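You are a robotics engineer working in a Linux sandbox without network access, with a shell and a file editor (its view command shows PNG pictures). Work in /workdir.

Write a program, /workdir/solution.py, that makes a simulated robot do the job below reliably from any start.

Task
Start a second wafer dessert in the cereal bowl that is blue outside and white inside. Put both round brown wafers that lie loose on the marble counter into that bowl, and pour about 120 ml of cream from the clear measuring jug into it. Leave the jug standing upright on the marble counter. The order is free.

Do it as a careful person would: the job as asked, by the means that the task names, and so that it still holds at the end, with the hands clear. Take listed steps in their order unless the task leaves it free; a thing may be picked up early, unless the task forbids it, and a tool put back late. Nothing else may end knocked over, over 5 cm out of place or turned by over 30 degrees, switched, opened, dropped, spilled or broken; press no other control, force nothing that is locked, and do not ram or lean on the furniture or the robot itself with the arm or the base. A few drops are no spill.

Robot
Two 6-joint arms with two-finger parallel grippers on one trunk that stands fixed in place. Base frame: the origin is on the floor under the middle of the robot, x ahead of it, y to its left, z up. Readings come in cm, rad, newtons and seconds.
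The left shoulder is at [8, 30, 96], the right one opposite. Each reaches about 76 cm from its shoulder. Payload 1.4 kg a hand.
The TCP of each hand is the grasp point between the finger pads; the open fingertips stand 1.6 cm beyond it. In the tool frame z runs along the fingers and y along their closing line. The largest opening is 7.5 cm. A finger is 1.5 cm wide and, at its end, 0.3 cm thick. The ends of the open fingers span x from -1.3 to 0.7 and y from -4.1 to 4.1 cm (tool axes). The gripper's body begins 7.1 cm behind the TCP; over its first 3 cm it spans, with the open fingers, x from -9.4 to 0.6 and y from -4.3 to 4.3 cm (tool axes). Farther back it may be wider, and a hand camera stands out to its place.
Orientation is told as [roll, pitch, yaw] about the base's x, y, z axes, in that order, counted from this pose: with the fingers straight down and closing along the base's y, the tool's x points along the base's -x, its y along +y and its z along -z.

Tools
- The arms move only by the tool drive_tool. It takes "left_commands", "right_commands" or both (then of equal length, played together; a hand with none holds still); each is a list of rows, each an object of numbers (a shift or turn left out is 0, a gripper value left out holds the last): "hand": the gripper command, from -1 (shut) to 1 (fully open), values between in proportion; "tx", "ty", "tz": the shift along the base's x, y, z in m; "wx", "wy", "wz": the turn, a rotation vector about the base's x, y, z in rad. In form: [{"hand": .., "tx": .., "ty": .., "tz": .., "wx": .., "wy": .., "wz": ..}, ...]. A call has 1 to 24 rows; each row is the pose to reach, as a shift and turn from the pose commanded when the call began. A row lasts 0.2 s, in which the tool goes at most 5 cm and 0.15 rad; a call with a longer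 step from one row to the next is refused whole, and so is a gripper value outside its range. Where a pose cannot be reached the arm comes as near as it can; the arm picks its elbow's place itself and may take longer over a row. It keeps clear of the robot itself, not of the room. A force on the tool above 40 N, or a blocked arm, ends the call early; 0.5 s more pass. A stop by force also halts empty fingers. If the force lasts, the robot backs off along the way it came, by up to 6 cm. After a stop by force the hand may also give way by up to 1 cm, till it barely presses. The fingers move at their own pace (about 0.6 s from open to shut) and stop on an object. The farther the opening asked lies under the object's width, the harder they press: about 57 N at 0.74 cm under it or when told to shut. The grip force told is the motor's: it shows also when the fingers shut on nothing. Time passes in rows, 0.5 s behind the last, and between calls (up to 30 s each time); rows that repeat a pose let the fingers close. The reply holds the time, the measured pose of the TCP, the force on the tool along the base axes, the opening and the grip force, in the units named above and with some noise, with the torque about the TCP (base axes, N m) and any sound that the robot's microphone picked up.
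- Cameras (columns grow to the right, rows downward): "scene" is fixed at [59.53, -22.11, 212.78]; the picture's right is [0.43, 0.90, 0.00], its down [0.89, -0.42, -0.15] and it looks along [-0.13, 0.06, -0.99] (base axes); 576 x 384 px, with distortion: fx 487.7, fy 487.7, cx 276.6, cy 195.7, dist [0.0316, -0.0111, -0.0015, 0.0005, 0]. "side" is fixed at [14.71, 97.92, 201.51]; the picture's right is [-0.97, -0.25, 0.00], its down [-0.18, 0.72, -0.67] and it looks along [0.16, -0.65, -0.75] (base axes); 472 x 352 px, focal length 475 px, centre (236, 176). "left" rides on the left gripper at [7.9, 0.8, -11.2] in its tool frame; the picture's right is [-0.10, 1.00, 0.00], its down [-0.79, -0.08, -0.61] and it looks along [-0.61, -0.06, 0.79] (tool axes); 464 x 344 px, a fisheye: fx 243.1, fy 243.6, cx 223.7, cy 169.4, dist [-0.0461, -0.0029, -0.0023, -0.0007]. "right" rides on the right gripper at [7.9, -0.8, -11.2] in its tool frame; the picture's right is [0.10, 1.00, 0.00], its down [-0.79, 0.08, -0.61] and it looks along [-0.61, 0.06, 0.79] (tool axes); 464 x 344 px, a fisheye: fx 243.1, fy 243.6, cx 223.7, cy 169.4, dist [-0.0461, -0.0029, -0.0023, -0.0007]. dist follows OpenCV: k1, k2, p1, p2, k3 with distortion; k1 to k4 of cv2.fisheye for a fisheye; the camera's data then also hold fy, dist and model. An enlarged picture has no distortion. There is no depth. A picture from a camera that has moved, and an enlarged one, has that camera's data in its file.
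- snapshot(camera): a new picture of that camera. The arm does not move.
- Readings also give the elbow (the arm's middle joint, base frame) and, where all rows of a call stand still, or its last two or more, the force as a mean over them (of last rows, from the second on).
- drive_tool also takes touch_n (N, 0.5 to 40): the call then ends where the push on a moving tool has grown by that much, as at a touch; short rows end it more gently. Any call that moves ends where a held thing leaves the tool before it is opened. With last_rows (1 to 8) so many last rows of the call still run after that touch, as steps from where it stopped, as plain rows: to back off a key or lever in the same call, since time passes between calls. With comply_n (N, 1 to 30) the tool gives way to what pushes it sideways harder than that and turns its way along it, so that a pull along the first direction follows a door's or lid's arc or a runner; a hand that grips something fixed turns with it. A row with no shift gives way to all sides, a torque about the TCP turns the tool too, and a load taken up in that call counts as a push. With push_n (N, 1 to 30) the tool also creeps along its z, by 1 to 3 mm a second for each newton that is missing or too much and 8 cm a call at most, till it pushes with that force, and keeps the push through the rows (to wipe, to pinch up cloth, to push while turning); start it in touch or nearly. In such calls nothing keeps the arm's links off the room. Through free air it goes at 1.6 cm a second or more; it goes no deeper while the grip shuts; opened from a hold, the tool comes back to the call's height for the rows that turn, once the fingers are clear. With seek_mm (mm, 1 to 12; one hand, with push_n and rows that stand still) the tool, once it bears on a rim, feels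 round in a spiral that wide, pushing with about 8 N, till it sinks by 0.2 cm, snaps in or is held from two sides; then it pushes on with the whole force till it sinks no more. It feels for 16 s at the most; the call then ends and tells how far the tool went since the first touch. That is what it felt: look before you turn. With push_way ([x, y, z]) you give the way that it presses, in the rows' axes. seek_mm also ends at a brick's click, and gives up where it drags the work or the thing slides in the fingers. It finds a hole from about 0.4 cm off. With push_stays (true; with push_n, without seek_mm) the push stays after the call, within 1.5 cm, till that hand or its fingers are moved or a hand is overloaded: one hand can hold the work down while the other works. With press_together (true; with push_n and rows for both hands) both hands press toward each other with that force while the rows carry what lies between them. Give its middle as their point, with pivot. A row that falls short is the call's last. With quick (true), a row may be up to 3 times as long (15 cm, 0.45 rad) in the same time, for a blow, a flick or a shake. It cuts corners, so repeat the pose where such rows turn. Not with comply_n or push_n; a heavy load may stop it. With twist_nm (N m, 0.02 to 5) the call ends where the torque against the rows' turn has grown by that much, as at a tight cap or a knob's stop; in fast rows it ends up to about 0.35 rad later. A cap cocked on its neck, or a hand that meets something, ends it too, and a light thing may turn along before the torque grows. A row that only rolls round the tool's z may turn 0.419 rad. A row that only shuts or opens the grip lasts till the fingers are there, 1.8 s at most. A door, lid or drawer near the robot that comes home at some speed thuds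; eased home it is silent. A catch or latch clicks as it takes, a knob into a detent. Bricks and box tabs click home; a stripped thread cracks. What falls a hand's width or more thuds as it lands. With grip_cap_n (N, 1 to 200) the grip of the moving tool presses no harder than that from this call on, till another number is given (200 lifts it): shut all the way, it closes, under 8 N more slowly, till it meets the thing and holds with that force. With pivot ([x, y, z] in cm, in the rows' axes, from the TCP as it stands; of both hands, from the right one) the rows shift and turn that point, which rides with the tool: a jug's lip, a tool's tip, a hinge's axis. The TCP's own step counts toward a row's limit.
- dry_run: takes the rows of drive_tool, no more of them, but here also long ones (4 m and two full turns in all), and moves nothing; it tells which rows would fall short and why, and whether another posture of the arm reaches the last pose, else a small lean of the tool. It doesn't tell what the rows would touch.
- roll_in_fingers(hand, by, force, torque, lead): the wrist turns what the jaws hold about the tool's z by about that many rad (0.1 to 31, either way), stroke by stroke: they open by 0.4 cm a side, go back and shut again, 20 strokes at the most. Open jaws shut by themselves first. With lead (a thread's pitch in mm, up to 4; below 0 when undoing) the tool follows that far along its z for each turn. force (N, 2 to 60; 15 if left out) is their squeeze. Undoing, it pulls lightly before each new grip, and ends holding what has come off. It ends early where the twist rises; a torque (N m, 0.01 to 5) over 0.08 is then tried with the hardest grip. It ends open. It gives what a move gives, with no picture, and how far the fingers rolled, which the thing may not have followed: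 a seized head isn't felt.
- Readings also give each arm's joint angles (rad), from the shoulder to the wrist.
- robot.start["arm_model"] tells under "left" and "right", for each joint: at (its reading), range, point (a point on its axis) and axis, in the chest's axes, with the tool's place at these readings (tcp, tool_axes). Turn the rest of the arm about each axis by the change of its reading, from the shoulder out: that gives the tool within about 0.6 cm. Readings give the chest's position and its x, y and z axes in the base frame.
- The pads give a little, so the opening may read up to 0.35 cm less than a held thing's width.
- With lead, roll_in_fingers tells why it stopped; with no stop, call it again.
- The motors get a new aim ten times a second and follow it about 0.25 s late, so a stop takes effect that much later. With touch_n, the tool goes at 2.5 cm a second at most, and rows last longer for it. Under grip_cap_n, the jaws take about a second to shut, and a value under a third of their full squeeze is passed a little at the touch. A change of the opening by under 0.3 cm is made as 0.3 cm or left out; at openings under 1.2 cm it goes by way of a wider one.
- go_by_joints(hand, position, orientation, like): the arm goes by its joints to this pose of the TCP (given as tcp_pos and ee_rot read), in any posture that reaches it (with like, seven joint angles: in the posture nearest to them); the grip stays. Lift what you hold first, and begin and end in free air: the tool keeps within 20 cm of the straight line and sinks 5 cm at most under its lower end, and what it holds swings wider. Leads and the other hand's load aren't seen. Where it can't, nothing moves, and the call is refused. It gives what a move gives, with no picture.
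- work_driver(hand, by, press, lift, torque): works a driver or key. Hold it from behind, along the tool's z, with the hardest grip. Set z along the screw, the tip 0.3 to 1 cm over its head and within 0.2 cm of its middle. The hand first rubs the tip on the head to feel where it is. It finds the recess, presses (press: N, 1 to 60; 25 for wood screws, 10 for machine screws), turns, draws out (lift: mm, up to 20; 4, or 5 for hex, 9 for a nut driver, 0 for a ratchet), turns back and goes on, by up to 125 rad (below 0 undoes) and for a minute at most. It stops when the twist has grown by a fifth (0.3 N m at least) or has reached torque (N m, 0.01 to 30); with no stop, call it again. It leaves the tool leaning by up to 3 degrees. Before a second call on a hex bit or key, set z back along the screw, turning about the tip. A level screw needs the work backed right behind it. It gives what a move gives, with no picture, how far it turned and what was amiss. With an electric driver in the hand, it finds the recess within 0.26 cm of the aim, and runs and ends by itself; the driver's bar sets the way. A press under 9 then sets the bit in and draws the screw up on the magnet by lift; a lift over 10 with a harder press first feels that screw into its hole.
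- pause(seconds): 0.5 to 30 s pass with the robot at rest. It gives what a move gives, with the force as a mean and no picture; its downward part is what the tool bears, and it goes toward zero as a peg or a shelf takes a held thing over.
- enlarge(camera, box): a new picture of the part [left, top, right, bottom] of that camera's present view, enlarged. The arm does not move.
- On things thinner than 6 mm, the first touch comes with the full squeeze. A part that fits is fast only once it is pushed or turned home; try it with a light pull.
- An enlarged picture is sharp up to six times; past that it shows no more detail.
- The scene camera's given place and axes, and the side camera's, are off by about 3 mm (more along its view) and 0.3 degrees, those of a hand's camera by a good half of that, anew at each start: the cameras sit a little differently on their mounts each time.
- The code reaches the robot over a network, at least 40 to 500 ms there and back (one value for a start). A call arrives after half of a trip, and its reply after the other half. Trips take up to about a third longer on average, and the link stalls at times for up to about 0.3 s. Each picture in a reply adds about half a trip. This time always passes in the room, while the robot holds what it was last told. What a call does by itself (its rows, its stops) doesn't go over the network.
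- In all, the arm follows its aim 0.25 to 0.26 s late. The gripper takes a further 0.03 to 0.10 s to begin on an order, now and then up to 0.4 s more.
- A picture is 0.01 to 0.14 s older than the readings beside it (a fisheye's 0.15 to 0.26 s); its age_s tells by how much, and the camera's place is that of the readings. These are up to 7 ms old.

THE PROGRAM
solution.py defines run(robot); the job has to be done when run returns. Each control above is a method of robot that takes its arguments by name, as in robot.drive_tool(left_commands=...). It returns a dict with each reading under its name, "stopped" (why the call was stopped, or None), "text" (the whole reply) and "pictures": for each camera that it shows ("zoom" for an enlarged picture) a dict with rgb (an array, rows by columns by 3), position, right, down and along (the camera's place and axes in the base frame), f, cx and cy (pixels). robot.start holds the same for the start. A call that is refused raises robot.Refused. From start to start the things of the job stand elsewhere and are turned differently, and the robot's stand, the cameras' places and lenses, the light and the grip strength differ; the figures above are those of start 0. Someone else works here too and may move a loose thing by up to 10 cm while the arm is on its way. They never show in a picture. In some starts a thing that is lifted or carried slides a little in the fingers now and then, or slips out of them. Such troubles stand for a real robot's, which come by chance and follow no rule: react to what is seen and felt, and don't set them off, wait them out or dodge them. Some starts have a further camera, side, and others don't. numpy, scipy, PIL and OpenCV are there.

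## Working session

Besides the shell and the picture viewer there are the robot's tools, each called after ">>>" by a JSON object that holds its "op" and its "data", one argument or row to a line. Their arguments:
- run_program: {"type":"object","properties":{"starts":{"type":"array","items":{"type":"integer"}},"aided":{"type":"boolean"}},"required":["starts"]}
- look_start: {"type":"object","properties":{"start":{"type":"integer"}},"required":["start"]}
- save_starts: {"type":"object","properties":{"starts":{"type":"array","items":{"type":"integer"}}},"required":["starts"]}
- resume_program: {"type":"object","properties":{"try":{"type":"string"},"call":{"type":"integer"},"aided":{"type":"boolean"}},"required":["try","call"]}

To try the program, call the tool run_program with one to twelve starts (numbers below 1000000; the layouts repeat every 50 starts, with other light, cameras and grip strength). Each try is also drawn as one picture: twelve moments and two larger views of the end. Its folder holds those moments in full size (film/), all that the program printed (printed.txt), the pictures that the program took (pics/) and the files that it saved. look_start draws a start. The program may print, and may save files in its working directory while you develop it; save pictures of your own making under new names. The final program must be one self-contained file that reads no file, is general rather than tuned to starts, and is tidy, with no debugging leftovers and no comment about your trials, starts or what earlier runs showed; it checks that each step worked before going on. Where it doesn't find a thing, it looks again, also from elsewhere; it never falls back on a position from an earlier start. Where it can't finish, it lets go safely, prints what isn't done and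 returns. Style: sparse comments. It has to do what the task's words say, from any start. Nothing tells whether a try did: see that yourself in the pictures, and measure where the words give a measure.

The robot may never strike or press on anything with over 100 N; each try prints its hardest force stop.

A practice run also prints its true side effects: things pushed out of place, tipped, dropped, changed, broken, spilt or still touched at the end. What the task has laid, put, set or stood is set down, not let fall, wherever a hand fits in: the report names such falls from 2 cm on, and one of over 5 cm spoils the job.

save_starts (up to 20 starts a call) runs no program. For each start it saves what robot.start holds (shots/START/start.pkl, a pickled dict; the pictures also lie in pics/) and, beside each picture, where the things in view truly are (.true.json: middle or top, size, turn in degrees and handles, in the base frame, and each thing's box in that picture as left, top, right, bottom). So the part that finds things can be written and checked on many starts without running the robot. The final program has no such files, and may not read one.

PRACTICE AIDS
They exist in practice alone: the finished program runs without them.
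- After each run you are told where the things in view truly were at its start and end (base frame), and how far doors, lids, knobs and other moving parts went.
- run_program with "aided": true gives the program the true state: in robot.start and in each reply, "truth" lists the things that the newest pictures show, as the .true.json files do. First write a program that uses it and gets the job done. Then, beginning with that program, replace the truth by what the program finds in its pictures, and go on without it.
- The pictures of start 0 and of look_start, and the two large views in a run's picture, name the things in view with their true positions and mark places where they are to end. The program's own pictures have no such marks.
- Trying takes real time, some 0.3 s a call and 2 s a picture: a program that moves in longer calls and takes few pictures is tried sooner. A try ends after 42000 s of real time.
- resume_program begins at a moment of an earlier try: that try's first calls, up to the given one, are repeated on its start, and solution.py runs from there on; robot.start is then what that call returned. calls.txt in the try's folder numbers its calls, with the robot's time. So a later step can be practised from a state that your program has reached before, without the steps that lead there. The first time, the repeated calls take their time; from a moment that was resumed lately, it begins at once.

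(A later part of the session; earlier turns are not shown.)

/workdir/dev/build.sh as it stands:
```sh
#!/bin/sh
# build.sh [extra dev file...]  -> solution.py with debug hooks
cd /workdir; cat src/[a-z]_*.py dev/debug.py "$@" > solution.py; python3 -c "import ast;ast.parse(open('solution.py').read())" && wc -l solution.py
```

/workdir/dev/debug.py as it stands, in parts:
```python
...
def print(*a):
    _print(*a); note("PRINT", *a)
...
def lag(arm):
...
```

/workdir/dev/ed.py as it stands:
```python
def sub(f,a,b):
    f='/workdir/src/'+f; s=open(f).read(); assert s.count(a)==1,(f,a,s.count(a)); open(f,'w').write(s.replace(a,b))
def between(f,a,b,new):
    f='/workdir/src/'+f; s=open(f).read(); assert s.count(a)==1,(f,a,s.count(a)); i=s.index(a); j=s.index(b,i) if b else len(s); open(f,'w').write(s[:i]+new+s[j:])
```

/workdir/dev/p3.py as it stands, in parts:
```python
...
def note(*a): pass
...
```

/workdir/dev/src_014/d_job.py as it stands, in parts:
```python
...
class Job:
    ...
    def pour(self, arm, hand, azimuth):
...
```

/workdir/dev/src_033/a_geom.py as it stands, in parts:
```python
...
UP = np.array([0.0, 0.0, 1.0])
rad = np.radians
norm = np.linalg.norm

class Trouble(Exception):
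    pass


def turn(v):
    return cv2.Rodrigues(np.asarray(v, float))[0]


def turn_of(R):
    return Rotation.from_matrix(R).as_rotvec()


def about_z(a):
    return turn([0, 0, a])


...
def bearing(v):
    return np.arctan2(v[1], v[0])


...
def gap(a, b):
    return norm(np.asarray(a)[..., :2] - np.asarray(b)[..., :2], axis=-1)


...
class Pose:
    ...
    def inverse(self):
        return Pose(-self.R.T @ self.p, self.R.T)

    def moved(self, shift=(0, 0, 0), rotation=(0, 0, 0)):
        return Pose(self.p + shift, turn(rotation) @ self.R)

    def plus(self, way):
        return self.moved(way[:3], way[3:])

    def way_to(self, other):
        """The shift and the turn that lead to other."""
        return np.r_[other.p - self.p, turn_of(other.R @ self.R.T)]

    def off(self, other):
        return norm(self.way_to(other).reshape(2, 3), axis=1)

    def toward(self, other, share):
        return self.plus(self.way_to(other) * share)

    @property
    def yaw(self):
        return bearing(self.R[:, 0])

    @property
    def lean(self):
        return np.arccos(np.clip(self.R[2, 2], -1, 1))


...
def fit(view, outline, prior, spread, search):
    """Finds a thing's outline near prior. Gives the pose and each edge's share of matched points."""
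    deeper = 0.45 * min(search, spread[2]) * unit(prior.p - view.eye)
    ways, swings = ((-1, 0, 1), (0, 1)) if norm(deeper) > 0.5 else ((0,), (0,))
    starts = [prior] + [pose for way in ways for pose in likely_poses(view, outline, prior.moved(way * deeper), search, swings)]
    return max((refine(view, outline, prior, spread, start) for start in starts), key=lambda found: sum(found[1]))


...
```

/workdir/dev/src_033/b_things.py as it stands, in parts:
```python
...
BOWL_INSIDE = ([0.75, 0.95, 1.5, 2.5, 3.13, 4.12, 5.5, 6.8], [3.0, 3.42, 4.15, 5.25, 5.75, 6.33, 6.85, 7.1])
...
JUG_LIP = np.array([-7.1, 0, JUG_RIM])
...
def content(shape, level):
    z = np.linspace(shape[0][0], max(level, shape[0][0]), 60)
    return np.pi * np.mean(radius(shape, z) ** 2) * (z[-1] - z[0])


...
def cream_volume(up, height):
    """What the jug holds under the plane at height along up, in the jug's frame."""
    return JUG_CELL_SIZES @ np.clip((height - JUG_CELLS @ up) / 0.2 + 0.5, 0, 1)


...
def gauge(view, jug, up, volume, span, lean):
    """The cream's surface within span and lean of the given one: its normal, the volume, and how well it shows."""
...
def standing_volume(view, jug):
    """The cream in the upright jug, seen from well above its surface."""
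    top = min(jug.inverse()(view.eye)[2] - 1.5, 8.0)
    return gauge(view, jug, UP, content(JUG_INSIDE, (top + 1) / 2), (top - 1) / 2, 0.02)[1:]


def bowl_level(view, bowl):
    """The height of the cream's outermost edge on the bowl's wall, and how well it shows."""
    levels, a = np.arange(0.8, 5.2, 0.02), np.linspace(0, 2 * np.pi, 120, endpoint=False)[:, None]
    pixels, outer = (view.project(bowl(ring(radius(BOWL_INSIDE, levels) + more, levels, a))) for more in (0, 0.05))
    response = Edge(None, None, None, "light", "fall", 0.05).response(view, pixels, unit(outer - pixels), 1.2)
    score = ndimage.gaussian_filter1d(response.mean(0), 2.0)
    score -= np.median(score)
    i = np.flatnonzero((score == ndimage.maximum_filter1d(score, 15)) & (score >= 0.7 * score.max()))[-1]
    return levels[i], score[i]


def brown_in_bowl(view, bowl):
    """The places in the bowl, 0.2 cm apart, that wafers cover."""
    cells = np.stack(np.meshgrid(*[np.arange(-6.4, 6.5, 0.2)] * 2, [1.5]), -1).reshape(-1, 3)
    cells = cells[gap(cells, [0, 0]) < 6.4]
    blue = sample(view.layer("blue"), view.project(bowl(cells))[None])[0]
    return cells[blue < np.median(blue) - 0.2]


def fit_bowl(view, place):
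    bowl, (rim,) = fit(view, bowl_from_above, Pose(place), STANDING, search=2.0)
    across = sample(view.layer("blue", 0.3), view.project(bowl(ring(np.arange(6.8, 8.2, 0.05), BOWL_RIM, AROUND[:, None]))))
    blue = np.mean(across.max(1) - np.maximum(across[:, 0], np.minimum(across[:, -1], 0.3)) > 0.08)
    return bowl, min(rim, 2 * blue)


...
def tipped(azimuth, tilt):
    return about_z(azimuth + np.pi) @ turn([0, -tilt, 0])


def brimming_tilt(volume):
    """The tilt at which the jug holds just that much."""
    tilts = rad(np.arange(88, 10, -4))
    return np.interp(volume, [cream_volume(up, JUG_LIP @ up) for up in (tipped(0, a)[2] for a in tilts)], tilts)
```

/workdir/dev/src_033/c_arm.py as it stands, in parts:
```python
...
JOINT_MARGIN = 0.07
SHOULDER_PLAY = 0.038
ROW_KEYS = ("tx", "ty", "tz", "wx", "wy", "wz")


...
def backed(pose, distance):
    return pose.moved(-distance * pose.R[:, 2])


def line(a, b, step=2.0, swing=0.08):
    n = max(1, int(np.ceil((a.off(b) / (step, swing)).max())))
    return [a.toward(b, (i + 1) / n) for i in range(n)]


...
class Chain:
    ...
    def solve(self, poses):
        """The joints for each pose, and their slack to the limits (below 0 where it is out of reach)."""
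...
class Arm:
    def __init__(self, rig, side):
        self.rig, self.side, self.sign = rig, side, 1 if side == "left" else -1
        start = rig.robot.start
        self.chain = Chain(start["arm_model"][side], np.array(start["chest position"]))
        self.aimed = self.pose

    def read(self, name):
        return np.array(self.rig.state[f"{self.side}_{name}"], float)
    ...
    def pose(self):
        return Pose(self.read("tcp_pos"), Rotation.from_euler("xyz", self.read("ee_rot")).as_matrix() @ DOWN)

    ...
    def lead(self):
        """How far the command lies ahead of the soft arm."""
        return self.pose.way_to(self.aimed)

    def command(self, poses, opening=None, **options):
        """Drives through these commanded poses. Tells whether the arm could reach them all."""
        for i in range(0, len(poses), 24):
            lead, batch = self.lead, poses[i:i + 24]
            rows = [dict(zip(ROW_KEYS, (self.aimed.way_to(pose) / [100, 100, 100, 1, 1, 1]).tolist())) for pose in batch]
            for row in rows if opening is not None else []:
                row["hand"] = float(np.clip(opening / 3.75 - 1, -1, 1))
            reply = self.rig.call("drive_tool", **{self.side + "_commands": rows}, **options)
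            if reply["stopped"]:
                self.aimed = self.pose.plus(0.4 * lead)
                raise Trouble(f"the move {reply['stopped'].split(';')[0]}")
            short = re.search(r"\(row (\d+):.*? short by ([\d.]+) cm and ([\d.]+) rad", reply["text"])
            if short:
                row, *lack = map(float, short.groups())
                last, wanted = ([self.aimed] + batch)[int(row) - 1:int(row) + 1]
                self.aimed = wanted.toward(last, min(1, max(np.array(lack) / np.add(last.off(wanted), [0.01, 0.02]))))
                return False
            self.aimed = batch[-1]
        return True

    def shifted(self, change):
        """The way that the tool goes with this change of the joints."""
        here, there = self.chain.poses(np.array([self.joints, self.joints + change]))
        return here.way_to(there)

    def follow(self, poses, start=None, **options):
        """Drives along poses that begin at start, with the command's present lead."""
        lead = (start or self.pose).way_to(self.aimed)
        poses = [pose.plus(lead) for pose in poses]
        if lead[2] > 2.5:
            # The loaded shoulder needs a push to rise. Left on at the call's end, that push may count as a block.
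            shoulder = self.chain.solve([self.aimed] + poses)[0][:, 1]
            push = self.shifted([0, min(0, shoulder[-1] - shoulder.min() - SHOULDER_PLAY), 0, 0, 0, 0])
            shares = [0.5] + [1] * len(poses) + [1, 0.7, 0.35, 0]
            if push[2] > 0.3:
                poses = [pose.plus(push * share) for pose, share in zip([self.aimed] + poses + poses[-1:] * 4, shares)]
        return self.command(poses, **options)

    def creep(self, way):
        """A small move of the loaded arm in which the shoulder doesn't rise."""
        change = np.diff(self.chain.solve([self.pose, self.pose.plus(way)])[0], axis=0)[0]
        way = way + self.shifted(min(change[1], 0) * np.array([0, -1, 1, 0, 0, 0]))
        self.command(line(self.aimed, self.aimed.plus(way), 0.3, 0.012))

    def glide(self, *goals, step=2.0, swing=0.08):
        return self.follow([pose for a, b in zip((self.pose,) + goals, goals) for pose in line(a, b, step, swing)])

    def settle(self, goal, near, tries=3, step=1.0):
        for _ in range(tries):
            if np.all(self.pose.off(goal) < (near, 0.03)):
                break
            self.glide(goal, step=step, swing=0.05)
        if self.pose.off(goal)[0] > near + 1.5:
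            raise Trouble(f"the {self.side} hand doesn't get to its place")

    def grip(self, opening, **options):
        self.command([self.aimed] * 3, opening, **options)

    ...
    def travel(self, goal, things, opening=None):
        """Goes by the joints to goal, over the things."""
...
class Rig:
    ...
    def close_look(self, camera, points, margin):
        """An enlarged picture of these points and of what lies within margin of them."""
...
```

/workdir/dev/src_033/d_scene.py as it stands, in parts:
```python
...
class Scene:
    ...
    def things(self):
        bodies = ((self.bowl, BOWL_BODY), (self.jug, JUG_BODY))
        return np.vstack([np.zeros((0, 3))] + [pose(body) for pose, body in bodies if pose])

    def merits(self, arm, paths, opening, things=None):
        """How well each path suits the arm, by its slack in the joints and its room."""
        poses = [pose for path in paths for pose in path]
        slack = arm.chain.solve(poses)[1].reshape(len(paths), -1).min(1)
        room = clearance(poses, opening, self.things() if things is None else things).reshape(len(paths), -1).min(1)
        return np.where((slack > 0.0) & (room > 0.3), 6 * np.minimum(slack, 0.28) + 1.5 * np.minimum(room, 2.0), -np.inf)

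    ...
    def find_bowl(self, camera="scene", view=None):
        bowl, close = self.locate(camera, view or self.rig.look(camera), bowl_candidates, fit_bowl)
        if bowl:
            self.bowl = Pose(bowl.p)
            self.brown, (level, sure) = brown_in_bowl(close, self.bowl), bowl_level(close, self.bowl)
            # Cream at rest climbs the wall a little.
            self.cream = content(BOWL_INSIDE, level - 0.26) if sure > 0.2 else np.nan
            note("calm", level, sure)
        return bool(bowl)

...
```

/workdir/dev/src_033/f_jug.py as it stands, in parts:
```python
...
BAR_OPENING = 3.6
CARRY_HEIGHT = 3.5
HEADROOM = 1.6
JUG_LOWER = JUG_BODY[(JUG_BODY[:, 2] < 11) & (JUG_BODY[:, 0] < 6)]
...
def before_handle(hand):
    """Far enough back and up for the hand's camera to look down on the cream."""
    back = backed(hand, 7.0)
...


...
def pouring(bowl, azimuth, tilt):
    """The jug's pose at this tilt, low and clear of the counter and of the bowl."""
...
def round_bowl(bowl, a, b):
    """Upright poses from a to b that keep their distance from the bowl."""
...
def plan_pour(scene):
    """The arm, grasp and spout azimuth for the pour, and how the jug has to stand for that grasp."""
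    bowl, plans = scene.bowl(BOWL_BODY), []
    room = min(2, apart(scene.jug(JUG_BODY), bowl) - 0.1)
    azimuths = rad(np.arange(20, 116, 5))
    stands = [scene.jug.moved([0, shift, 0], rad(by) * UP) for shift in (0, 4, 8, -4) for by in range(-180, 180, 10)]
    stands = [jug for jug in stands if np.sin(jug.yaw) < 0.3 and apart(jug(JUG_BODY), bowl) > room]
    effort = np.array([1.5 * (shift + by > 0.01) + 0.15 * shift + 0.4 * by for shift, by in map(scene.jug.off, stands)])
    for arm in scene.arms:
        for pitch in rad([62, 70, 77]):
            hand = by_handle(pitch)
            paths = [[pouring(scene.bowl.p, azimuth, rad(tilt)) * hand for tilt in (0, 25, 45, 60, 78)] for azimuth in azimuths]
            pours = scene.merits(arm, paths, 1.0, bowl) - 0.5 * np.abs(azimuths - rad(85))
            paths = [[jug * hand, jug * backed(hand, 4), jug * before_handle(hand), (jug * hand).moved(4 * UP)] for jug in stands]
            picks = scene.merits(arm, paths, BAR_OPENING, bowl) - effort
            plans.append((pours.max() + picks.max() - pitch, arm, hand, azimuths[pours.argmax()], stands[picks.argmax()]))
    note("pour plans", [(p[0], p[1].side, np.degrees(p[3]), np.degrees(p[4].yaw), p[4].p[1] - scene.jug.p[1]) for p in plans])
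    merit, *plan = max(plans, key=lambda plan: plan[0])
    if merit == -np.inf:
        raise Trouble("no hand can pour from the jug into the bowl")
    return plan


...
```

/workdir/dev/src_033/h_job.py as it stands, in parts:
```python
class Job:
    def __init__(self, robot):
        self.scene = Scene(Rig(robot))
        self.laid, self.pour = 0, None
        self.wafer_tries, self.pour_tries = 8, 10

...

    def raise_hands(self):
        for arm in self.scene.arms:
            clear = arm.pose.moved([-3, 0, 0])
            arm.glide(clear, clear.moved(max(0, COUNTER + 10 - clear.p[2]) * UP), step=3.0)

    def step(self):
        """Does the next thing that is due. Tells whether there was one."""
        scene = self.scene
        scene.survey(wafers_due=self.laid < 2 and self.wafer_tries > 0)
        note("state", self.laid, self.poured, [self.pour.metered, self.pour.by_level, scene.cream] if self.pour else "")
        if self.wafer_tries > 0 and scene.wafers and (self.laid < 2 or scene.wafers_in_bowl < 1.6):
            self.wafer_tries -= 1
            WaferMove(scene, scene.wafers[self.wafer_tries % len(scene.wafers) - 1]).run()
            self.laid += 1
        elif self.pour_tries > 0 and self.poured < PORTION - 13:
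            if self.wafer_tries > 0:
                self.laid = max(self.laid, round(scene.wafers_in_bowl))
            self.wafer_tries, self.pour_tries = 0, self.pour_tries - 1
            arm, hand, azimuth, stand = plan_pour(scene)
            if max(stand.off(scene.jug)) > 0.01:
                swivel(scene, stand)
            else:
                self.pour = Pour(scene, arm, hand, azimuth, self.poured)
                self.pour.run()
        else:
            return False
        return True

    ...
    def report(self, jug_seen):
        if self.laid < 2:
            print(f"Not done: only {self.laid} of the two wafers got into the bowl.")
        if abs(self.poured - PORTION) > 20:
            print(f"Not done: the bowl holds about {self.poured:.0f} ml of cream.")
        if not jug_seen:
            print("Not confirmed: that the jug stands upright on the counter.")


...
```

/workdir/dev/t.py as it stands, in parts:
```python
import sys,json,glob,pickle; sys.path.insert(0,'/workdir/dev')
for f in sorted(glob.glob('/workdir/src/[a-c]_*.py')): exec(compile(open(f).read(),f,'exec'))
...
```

```bash
cd /workdir; python3 - <<'E'
import sys; sys.path.insert(0,'dev')
from ed import *
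c='c_arm.py'
sub('a_geom.py','''class Trouble(Exception):
    pass
''','''class Trouble(Exception):
    pass


class Sagged(Trouble):
    """A loaded arm trailed its command too far, was stopped, and has sunk."""
''')
sub(c,'''        self.aimed = self.pose

    def read''','''        self.aimed, self.lost_lead = self.pose, None

    def read''')
sub(c,'''        return self.pose.way_to(self.aimed)

    def command''','''        return self.pose.way_to(self.aimed) if self.lost_lead is None else self.lost_lead

    def command''')
sub(c,'''            if reply["stopped"]:
                self.aimed = self.pose.plus(0.4 * lead)
''','''            self.lost_lead = None
            if reply["stopped"] and "blocked;" in reply["stopped"] and lead[2] > LOADED:
                self.aimed, self.lost_lead = batch[-1].plus(-lead), lead
                raise Sagged("the arm has sunk under its load")
            if reply["stopped"]:
                self.aimed = self.pose.plus(0.4 * lead)
''')
sub(c,'SHOULDER_PLAY = 0.038\n','SHOULDER_PLAY = 0.038\nLOADED = 2.5\n')
between(c,'        lead = (start or self.pose).way_to(self.aimed)','    def creep','''        lead = start.way_to(self.aimed) if start else self.lead
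        poses = [pose.plus(lead) for pose in poses]
        poses = line(self.aimed, poses[0], 3.5, 0.12) + poses[1:]
        if lead[2] > LOADED:
            # A loaded shoulder sticks: it needs a push to rise, which is taken off again at the end.
            shoulder = self.chain.solve([self.aimed] + poses)[0][:, 1]
            push = self.shifted([0, min(0, shoulder[-1] - shoulder.min() - SHOULDER_PLAY), 0, 0, 0, 0])
            shares = [0.5] + [1] * len(poses) + [1, 0.7, 0.35, 0]
            if push[2] > 0.3:
                poses = [pose.plus(push * share) for pose, share in zip([self.aimed] + poses + poses[-1:] * 4, shares)]
        return self.command(poses, **options)

''')

j='f_jug.py'
sub(j,'CARRY_HEIGHT = 3.5','CARRY_HEIGHT = 3.0')
sub(j,'azimuths = rad(np.arange(20, 116, 5))','azimuths = rad(np.arange(30, 116, 5))')
sub(j,'''    for arm in scene.arms:
        for pitch in rad([62, 70, 77]):
''','''    for arm in scene.arms:
        # The farther out the jug is held, the more the arm sags.
        reach = np.array([gap(pouring(scene.bowl.p, azimuth, rad(55))([0, 0, 4]), arm.chain.points[1]) for azimuth in azimuths])
        strain = 0.2 * np.maximum(reach - 52, 0) + 0.5 * np.abs(azimuths - rad(85))
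        for pitch in rad([62, 70, 77]):
''')
sub(j,'pours = scene.merits(arm, paths, 1.0, bowl) - 0.5 * np.abs(azimuths - rad(85))','pours = scene.merits(arm, paths, 1.0, bowl) - strain')

sub('b_things.py','''    levels, a = np.arange(0.8, 5.2, 0.02), np''','''    levels, a = np.arange(0.8, 4.6, 0.02), np''')
sub('b_things.py','''    score -= np.median(score)
    i = np.flatnonzero((score == ndimage.maximum_filter1d(score, 15)) & (score >= 0.7 * score.max()))[-1]
    return levels[i], score[i]
''','''    score = (score - np.median(score)) * (score == ndimage.maximum_filter1d(score, 15)) * (levels < 4.4)
    i = np.flatnonzero(score >= 0.7 * score.max())[-1]
    return levels[i], score[i]
''')
E
cat > src/g_pour.py <<'E'


PORTION = 120
SHORTFALL = 13
LOAD_SAG = np.array([0, -0.06, 0])
ONSET = rad(3.2)


class Portion:
    """What has gone into the bowl, by three measures."""

    def __init__(self, scene):
        self.scene, self.full, self.metered, self.lost = scene, None, 0.0, 0.0

    def jug_holds(self, volume):
        self.full = self.full or volume
        self.lost = self.full - volume

    @property
    def poured(self):
        shown = self.scene.cream if abs(self.scene.cream - self.metered) < 50 else np.nan
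        if np.isnan(shown) and not np.isnan(self.lost):
            return self.lost
        return np.nanmedian([self.metered, self.lost, shown])

    @property
    def due(self):
        return self.poured < PORTION - SHORTFALL


class Meter:
    """Follows the amount while it runs: by the bowl's level where the jug's level or its tilt bear that out."""

    def __init__(self, amount):
        self.amount, self.rate = amount, 0.0
        self.history, self.offsets = [], np.full(2, amount)

    def update(self, clock, level, by_jug, by_tilt):
        own = np.array([by_jug, by_tilt])
        guesses = np.r_[own + self.offsets, self.amount + self.rate * (clock - self.history[-1][0] if self.history else 0)]
        amount = np.nanmedian(guesses)
        seen, calm = stirred_cream(level), calm_cream(level)
        if self.amount > 45 and abs(calm - amount) < abs(seen - amount) - 10:
            seen = calm
        if seen > 0 and np.nanmin(np.abs(seen - guesses)) < 25:
            amount = seen
            self.offsets += 0.5 * np.nan_to_num(seen - guesses[:2])
        self.history.append((clock, amount))
        if len(self.history) > 3:
            times, amounts = np.transpose(self.history[-4:])
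            rate, self.amount = np.polyfit(times - clock, amounts, 1)
            self.rate = np.clip(rate, 0, 15)
        note("P", "B", seen, "J T F", guesses, "->", amount, "=", self.amount, "rate", self.rate)


class Pour:
    """Takes the jug by its handle, pours from it and stands it back.

    The soft wrist leans more than it reads. That sag, about the jug's heading, is taken from the cream's surface.
    """

    def __init__(self, scene, portion, arm, hand, azimuth):
        self.scene, self.rig, self.portion = scene, scene.rig, portion
        self.arm, self.hand, self.azimuth = arm, hand, azimuth
        self.grip, self.sag, self.bowl_shows, self.stops = hand.inverse(), np.zeros(3), True, 0
        self.stand = self.offset = self.slack = self.volume = None

    @staticmethod
    def frame(jug):
        return about_z(bearing(jug.R[:, 1]) - np.pi / 2)

    @property
    def jug(self):
        tool = self.arm.pose
        return tool.moved(rotation=self.frame(tool * self.grip) @ self.sag) * self.grip

    @property
    def bowl(self):
        return self.scene.bowl.p + self.offset

    def tool(self, jug):
        return (jug * self.grip.inverse()).moved(rotation=-self.frame(jug) @ self.sag)

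    def level(self, up, gain=1.0):
        """Corrects the sag by the true upward way in the jug's frame."""
        self.sag = self.sag + gain * np.cross(self.jug.R @ up, UP) @ self.frame(self.jug)

    def held(self):
        return 0.6 < self.arm.width < 1.5

    def check_hold(self, goal):
        if not self.held():
            raise Trouble("the jug has slipped out")
        if np.any(self.arm.pose.off(goal) > (4.5, 0.2)):
            raise Trouble("the jug doesn't follow its way")

    def go(self, jugs, swing=0.04):
        for i in range(0, len(jugs), 4):
            stops = [self.tool(jug) for jug in jugs[i:i + 4]]
            try:
                self.arm.glide(*stops, step=1.0, swing=swing)
            except Sagged:
                self.stops += 1
                if self.stops > 5 or not self.held():
                    raise
                continue
            note("go", self.arm.pose.p - stops[-1].p, np.degrees(turn_of(self.arm.pose.R @ stops[-1].R.T)), self.arm.width, self.arm.lead[:3], lag(self.arm))
            self.check_hold(stops[-1])

    def sight(self, expected, search):
        jug, shares, view = self.scene.sight(self.arm, jug_from_aside, expected, [2, 2, 2, 0.07, 0.07, 0.06], search)
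        if np.mean(shares[:3]) < 0.4:
            raise Trouble("the jug isn't where it was seen")
        return jug, view

    def measure(self, expected, search):
        """Finds the standing jug from before its handle and reads what it holds."""
        jug, view = self.sight(expected, search)
        self.volume, sure = standing_volume(view, jug)
        note("U", self.volume, sure, "POURED", (self.portion.full or self.volume) - self.volume)
        if sure < 0.08:
            raise Trouble("the cream in the jug doesn't show")
        self.portion.jug_holds(self.volume)
        return jug

    def take(self, jug):
        arm, hand = self.arm, self.hand
        arm.settle(jug * backed(hand, 4.2), 0.3)
        jug, _ = self.sight(jug, 1.0)
        for back in (3.0, 1.5, 0):
            arm.settle(jug * backed(hand, back), 0.35, tries=2, step=0.7)
            note("approach", back, jug.inverse()(arm.pose.p) - backed(hand, back).p)
        self.grip = arm.pose.inverse() * self.sight(jug, 1.0)[0]
        self.level(UP)
        self.stand, self.slack = self.jug, (arm.lead, self.sag)
        self.offset = self.stand.p - self.scene.jug.p
        arm.grip(0, grip_cap_n=200)
        note("bar", arm.width, arm.read("finger_force"), "offset", self.offset, "sag", np.degrees(self.sag))
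        if not self.held() or not self.check_grip() or norm(self.grip.inverse().p - hand.p) > 1.5:
            raise Trouble("the jug's handle isn't held well")

    def check_grip(self):
        """Measures how the jug sits in the fingers. Gives the view, or None if the jug doesn't show well."""
        jug = self.arm.pose * self.grip
        view = self.rig.close_look(self.arm.side, jug(JUG_LOWER), 1)
        for search in (0.8, 2.5):
            found, shares = fit(view, jug_in_hand, jug, [1, 1, 1, 0.06, 0.06, 0.06], search)
            note("grip", (found.inverse() * self.arm.pose).p, np.degrees(turn_of(found.R.T @ jug.R)), np.array(shares))
            if np.mean(shares[:3]) > 0.5:
                self.grip = self.arm.pose.inverse() * found
                return view

    def check_bowl(self):
        before = self.scene.bowl
        self.scene.find_bowl()
        if gap(before.p, self.scene.bowl.p) > 1.5:
            raise Trouble("the bowl has been moved")

    def lift(self):
        self.sag = self.sag + LOAD_SAG
        goal = self.stand.moved(CARRY_HEIGHT * UP)
        for _ in range(8):
            self.go([self.jug.toward(goal, 0.8)])
            if self.jug.p[2] > goal.p[2] - 1.0 or self.stops:
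                return
        raise Trouble("the jug doesn't come off the counter")

    def read_jug(self, volume, span, lean, gain):
        """What the tilted jug holds, by the hand camera."""
        view = self.check_grip()
        if not view:
            return np.nan
        up, volume, sure = gauge(view, self.arm.pose * self.grip, self.jug.R[2], volume, span, lean)
        note("J", np.degrees(self.jug.lean), np.degrees(np.arccos(up[2])), np.degrees(up[1]), volume, sure)
        if sure < 0.08:
            return np.nan
        self.level(up, gain)
        return volume

    def read_bowl(self):
        """The cream's level in the bowl, by the scene camera, as long as the arm doesn't hide it."""
        if not self.bowl_shows:
            return np.nan
        view = self.rig.close_look("scene", self.scene.bowl.p + 4 * UP, 8.5)
        bowl, share = fit_bowl(view, self.scene.bowl.p)
        if share < 0.3 or gap(bowl.p, self.scene.bowl.p) > 1.5:
            self.bowl_shows = False
            self.check_bowl()
            return np.nan
        level, sure = bowl_level(view, bowl)
        note("B", level, sure, share, bowl.p)
        return level if sure > 0.09 else np.nan

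    def tilt_by(self, step):
        """Small steps use up the headroom, so that the shoulder needn't rise."""
        arm, jug = self.arm, self.jug
        now, then = (pouring(self.bowl, self.azimuth, jug.lean + by) for by in (0, step))
        if step > rad(2) or jug.p[2] < now.p[2] - HEADROOM - 0.6:
            arm.glide(self.tool(then), step=1.0, swing=0.03)
        else:
            way = self.tool(now).way_to(self.tool(then))
            way[:3] = (way[:3] + 0.3 * (now(JUG_LIP) - jug(JUG_LIP))) * [1, 1, 0]
            arm.creep(way)
        note("tilt", np.degrees(step), np.degrees(self.jug.lean), "lip", self.jug(JUG_LIP) - self.bowl, "dz", self.jug.p[2] - then.p[2], "sag", np.degrees(self.sag), "lead", arm.lead[2], lag(arm))
        self.check_hold(self.tool(then))

    def meter(self):
        """Tilts the jug by small steps till the portion is in the bowl."""
        before = self.portion.poured
        brim = brimming_tilt(self.volume)
        limit = brimming_tilt(self.volume + before - PORTION) + ONSET + rad(4)
        tilts = np.linspace(0, brim - rad(9), 17)
        self.go([pouring(self.bowl, self.azimuth, tilt) for tilt in tilts[1:]])
        if self.arm.lost_lead is not None:
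            self.go([pouring(self.bowl, self.azimuth, tilts[-1])])
        self.read_jug(self.volume - 12, 0.2, 0.1, 1.0)
        meter, dry = Meter(before), []
        self.portion.metered, self.portion.lost = before, np.nan
        for _ in range(70):
            wanted = np.interp(PORTION - meter.amount, [15, 60], [3.5, 7.0])
            self.tilt_by(max(0.5 * (brim + rad(1) - self.jug.lean), rad(np.clip(0.085 * (2 * wanted - meter.rate), 0, 0.9))))
            left = self.read_jug(self.volume - 12 + before - meter.amount, 0.6, 0.03, 0.3)
            if left > 0 and self.jug.lean < brim + rad(1.5):
                dry.append(left)
            # Running cream slopes, so the tilt counts with the sag from before it ran.
            if meter.amount < before + 12:
                sag = self.sag[1]
            tilt = self.jug.lean + self.sag[1] - sag
            up = tipped(0, tilt - ONSET)[2]
            meter.update(self.rig.state["clock"], self.read_bowl(), 0.88 * (np.median(dry or [self.volume - 12]) - left),
                         max(0, self.volume - cream_volume(up, JUG_LIP @ up)))
            self.portion.metered = meter.amount
            if meter.amount + 1.6 * meter.rate > PORTION - 1 or tilt > limit:
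                break

    def right_jug(self):
        if self.jug.lean > 0.2:
            self.go([pouring(self.bowl, self.azimuth, tilt) for tilt in np.arange(0, self.jug.lean - 0.05, 0.07)[::-1]], 0.075)

    def carry_back(self):
        ahead, aside, _ = self.stand.p - self.bowl
        clear = np.sqrt(max(14.0 ** 2 - ahead ** 2, aside ** 2))
        goal = self.stand.moved([0, np.copysign(clear, aside) - aside, CARRY_HEIGHT])
        self.check_grip()
        self.go(round_bowl(self.bowl, self.jug.moved((goal.p - self.jug.p)[2] * UP), goal))

    def lower(self):
        self.check_grip()
        place = Pose([*self.jug.p[:2], self.stand.p[2]], self.frame(self.jug))
        self.go([place.moved(1.5 * UP)])
        lead, self.sag = self.slack
        goal = self.tool(place)
        self.arm.command(line(self.arm.aimed, goal.plus(lead), 0.5, 0.02))
        for _ in range(3):
            note("down", self.arm.pose.p - goal.p, np.degrees(turn_of(self.arm.pose.R @ goal.R.T)))
            if self.arm.pose.p[2] > goal.p[2] + 0.3:
                self.arm.glide(goal, step=0.4, swing=0.02)

    def put_back(self):
        for stage in (self.right_jug, self.carry_back, self.lower):
            for _ in range(3):
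                self.stops = 0
                try:
                    if self.held():
                        stage()
                    break
                except Trouble as trouble:
                    print(f"While the jug is put back, {trouble}.")

    def let_go(self):
        jug = self.arm.pose * self.grip
        self.arm.grip(BAR_OPENING)
        self.arm.glide(backed(self.arm.pose, 4), jug * before_handle(self.hand), step=1.0)
        return jug

    def run(self):
        start = self.scene.jug * before_handle(self.hand)
        self.arm.travel(start, self.scene.things(), BAR_OPENING)
        self.arm.settle(start, 0.9)
        jug, lifted = self.measure(self.scene.jug, 3.0), False
        if not self.portion.due:
            return
        try:
            self.take(jug)
            self.check_bowl()
            lifted = True
            self.lift()
            self.check_grip()
            self.go(round_bowl(self.bowl, self.stand.moved(CARRY_HEIGHT * UP), pouring(self.bowl, self.azimuth, 0)))
            self.check_grip()
            self.check_bowl()
            self.meter()
        finally:
            if lifted:
                self.put_back()
            jug = self.let_go()
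        self.measure(jug, 2.0)
E
python3 - <<'E'
import sys; sys.path.insert(0,'/workdir/dev')
from ed import *
sub('b_things.py','''def brown_in_bowl(''','''def calm_cream(level):
    """Cream at rest climbs the wall a little."""
    return content(BOWL_INSIDE, level - 0.26)


def stirred_cream(level):
    return content(BOWL_INSIDE, level + 0.1) * (level > 1.05)


def brown_in_bowl(''')
sub('d_scene.py','''            # Cream at rest climbs the wall a little.
            self.cream = content(BOWL_INSIDE, level - 0.26) if sure''','''            self.cream = calm_cream(level) if sure''')
h='h_job.py'
sub(h,'self.laid, self.pour = 0, None','self.laid, self.portion = 0, Portion(self.scene)')
between(h,'    @property\n    def poured','    def raise_hands','')
sub(h,'self.laid, self.poured, [self.pour.metered, self.pour.by_level, scene.cream] if self.pour else "")','self.laid, self.portion.poured, [self.portion.metered, self.portion.lost, scene.cream])')
sub(h,'self.poured < PORTION - 13','self.portion.due')
sub(h,'''                self.pour = Pour(scene, arm, hand, azimuth, self.poured)
                self.pour.run()
''','''                Pour(scene, self.portion, arm, hand, azimuth).run()
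''')
sub(h,'abs(self.poured - PORTION)','abs(self.portion.poured - PORTION)')
sub(h,'{self.poured:.0f}','{self.portion.poured:.0f}')
E
sh dev/build.sh; cd dev; python3 -c "
from p3 import *
print(content(BOWL_INSIDE,np.nan), calm_cream(np.nan), stirred_cream(np.nan))"; (time python3 p3.py) 2>&1 | sed 's/.*; //' | paste - - | cut -c1-200
```

```text
1561 solution.py
nan nan nan
[r p51 -34/-34 dy0] POUR r p70 b85 7s	[r p42 -28/-28 dy0] POUR r p62 b85 7s
POUR r p62 b95 5s	[r p42 164/164 dy0] POUR l p62 b45 6s
[r p51 179/179 dy0] POUR l p70 b30 6s	[r p51 -152/-152 dy0] POUR r p62 b95 7s
[r p60 120/177 dy0] [r p60 180/180 dy0] POUR l p70 b35 8s	[r p60 101/-172 dy2] [r p60 172/-159 dy0] [r p60 -158/-158 dy0] POUR l p70 b30 9s
[r p42 -42/-42 dy0] POUR r p70 b85 6s	[r p51 -35/-35 dy0] POUR r p62 b100 5s
[l p60 -13/-13 dy0] POUR r p70 b85 5s	[r p60 -142/-142 dy0] POUR r p62 b90 6s
[r p60 164/-151 dy0] [r p51 -146/-146 dy0] POUR r p70 b85 8s	POUR r p62 b95 4s
[r p51 -176/-176 dy8] POUR l p70 b30 6s	[r p51 -149/-149 dy0] POUR r p62 b85 7s
[r p60 -43/-43 dy0] POUR r p70 b90 6s	[r p60 -144/-144 dy0] POUR r p62 b90 7s
[r p60 -68/-145 dy0] [r p60 -138/-138 dy0] POUR l p70 b35 8s	POUR l p62 b30 5s
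POUR r p62 b90 4s	POUR r p70 b90 4s
POUR r p62 b85 5s	[r p60 -136/-136 dy0] POUR r p62 b90 6s
[r p51 -29/-29 dy0] POUR r p62 b90 7s	[r p60 -41/-41 dy0] POUR r p62 b90 6s
POUR r p62 b90 4s	[r p60 -177/-149 dy0] [r p51 -146/-147 dy0] POUR r p62 b90 8s
[r p51 -161/-161 dy0] POUR l p62 b80 6s	[r p60 -167/-167 dy8] POUR l p70 b30 5s
POUR r p62 b90 3s	POUR r p62 b90 3s
POUR l p70 b65 3s	[r p60 -11/-38 dy0] [r p51 -41/-41 dy0] POUR r p62 b100 6s
[r p60 -152/-152 dy0] POUR r p62 b95 5s	POUR r p62 b90 3s
[r p51 -151/-151 dy0] POUR r p62 b95 6s	[r p42 -43/-43 dy0] POUR r p62 b85 6s
[r p60 -25/-38 dy0] [r p51 -35/-35 dy0] POUR r p62 b90 7s	[r p60 -45/-45 dy0] POUR r p70 b80 5s
	real	3m49.475s
user	3m47.518s	sys	0m0.281s
```

```bash
cd /workdir; python3 - <<'E'
import sys; sys.path.insert(0,'/workdir/dev')
from ed import *
g='g_pour.py'
sub(g,'''    def jug_holds(self, volume):
        self.full = self.full or volume
        self.lost = self.full - volume
''','''    def begin(self, volume):
        self.full, self.metered, self.lost = self.full or volume, self.poured, np.nan
        return self.metered

    def jug_holds(self, volume):
        self.lost = (self.full or volume) - volume
''')
sub(g,'''        before = self.portion.poured
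        brim = brimming_tilt(self.volume)
        limit = brimming_tilt(self.volume + before - PORTION) + ONSET + rad(4)
''','''        brim = brimming_tilt(self.volume)
''')
sub(g,'''        meter, dry = Meter(before), []
        self.portion.metered, self.portion.lost = before, np.nan
''','''        before = self.portion.begin(self.volume)
        limit = brimming_tilt(self.volume + before - PORTION) + ONSET + rad(4)
        meter, dry = Meter(before), []
''')
E
sh dev/build.sh
```

```text
1563 solution.py
```

>>> {"op": "run_program", "data": {
  "starts": [7,14],
  "aided": true
}}

```text
start 7: the program ran to its end; ended at 312 s after 232 calls; force stops 0; side effects: none; picture: runs/034_start7/film.png
truly, at the start (base frame, cm): vanilla wafer middle [54.5, 23.3, 90.4], turned -16.0 degrees; cereal bowl middle [66.4, 9.4, 93.4], turned 79.0 degrees; vanilla wafer middle [50.7, 6.5, 90.4], turned -9.0 degrees; measuring jug middle [62.2, -18.9, 97.2], turned 28.0 degrees; counter front top [61.0, 5.0, 90.0], turned -90.0 degrees; right dish cupboard door middle [52.4, -21.9, 51.1], turned to 0.0 degrees (shut 0.0, open 108.0); left dish cupboard door middle [52.4, 17.9, 51.1], turned to 0.0 degrees (shut 0.0, open 108.0)
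truly, at the end (base frame, cm): vanilla wafer middle [69.9, 8.9, 93.0], turned 51.0 degrees; cereal bowl middle [66.4, 9.4, 93.4], turned 79.0 degrees; vanilla wafer middle [69.5, 11.6, 93.0], turned 60.0 degrees; measuring jug middle [58.5, -15.1, 97.2], turned -171.0 degrees; counter front top [61.0, 5.0, 90.0], turned -90.0 degrees
truly, parts that move: right dish cupboard door turns from 0 (shut) to 108 (open) degrees: 0 at the start, 0 to 0 on the way, 0 at the end; left dish cupboard door turns from 0 (shut) to 108 (open) degrees: 0 at the start, 0 to 0 on the way, 0 at the end; stand mixer beater turns from 0 (shut) to 180 (open) degrees: 0 at the start, 0 to 0 on the way, 0 at the end

start 14: the program ran to its end; ended at 114 s after 68 calls; force stops 0; side effects: none; picture: runs/034_start14/film.png
truly, at the start (base frame, cm): vanilla wafer middle [72.8, 21.6, 90.4], turned -19.0 degrees; cereal bowl middle [66.3, 4.3, 93.4], turned -28.0 degrees; vanilla wafer middle [52.8, -1.3, 90.4], turned 134.0 degrees; measuring jug middle [58.9, -22.9, 97.2], turned -176.0 degrees; counter front top [61.0, -5.0, 90.0], turned -90.0 degrees; right dish cupboard door middle [52.4, -31.9, 51.1], turned to 0.0 degrees (shut 0.0, open 108.0); top utensil unit drawer middle [72.3, 53.0, 78.0], slid to 0.0 (shut 0.0, open 47.5); kitchen scale tare button middle [69.8, 59.9, 91.9], slid to -0.0 (shut 0.0, open 0.2)
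truly, at the end (base frame, cm): vanilla wafer middle [75.4, 20.1, 90.4], turned -17.0 degrees; cereal bowl middle [66.3, 4.3, 93.4], turned -28.0 degrees; vanilla wafer middle [68.0, 3.3, 91.2], turned 169.0 degrees; measuring jug middle [58.9, -22.9, 97.2], turned -176.0 degrees; counter front top [61.0, -5.0, 90.0], turned -90.0 degrees
truly, parts that move: right dish cupboard door turns from 0 (shut) to 108 (open) degrees: 0 at the start, 0 to 0 on the way, 0 at the end; top utensil unit drawer slides from 0 (shut) to 475 (open) mm: 0 at the start, 0 to 0 on the way, 0 at the end; kitchen scale tare button slides from 0 (shut) to 2 (open) mm: -0 at the start, -0 to -0 on the way, -0 at the end; left dish cupboard door turns from 0 (shut) to 108 (open) degrees: 0 at the start, 0 to 0 on the way, 0 at the end
A step failed: the wafer isn't held.
A step failed: no hand can take the wafer to the bowl.
A step failed: no hand can take the wafer to the bowl.
A step failed: no hand can take the wafer to the bowl.
A step failed: no hand can take the wafer to the bowl.
A step failed: no hand can take the wafer to the bowl.
A step failed: no hand can take the wafer to the bowl.
Not done: only 1 of the two wafers got into the bowl.
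Not done: the bowl holds about 0 ml of cream.
Not confirmed: that the jug stands upright on the counter.
```

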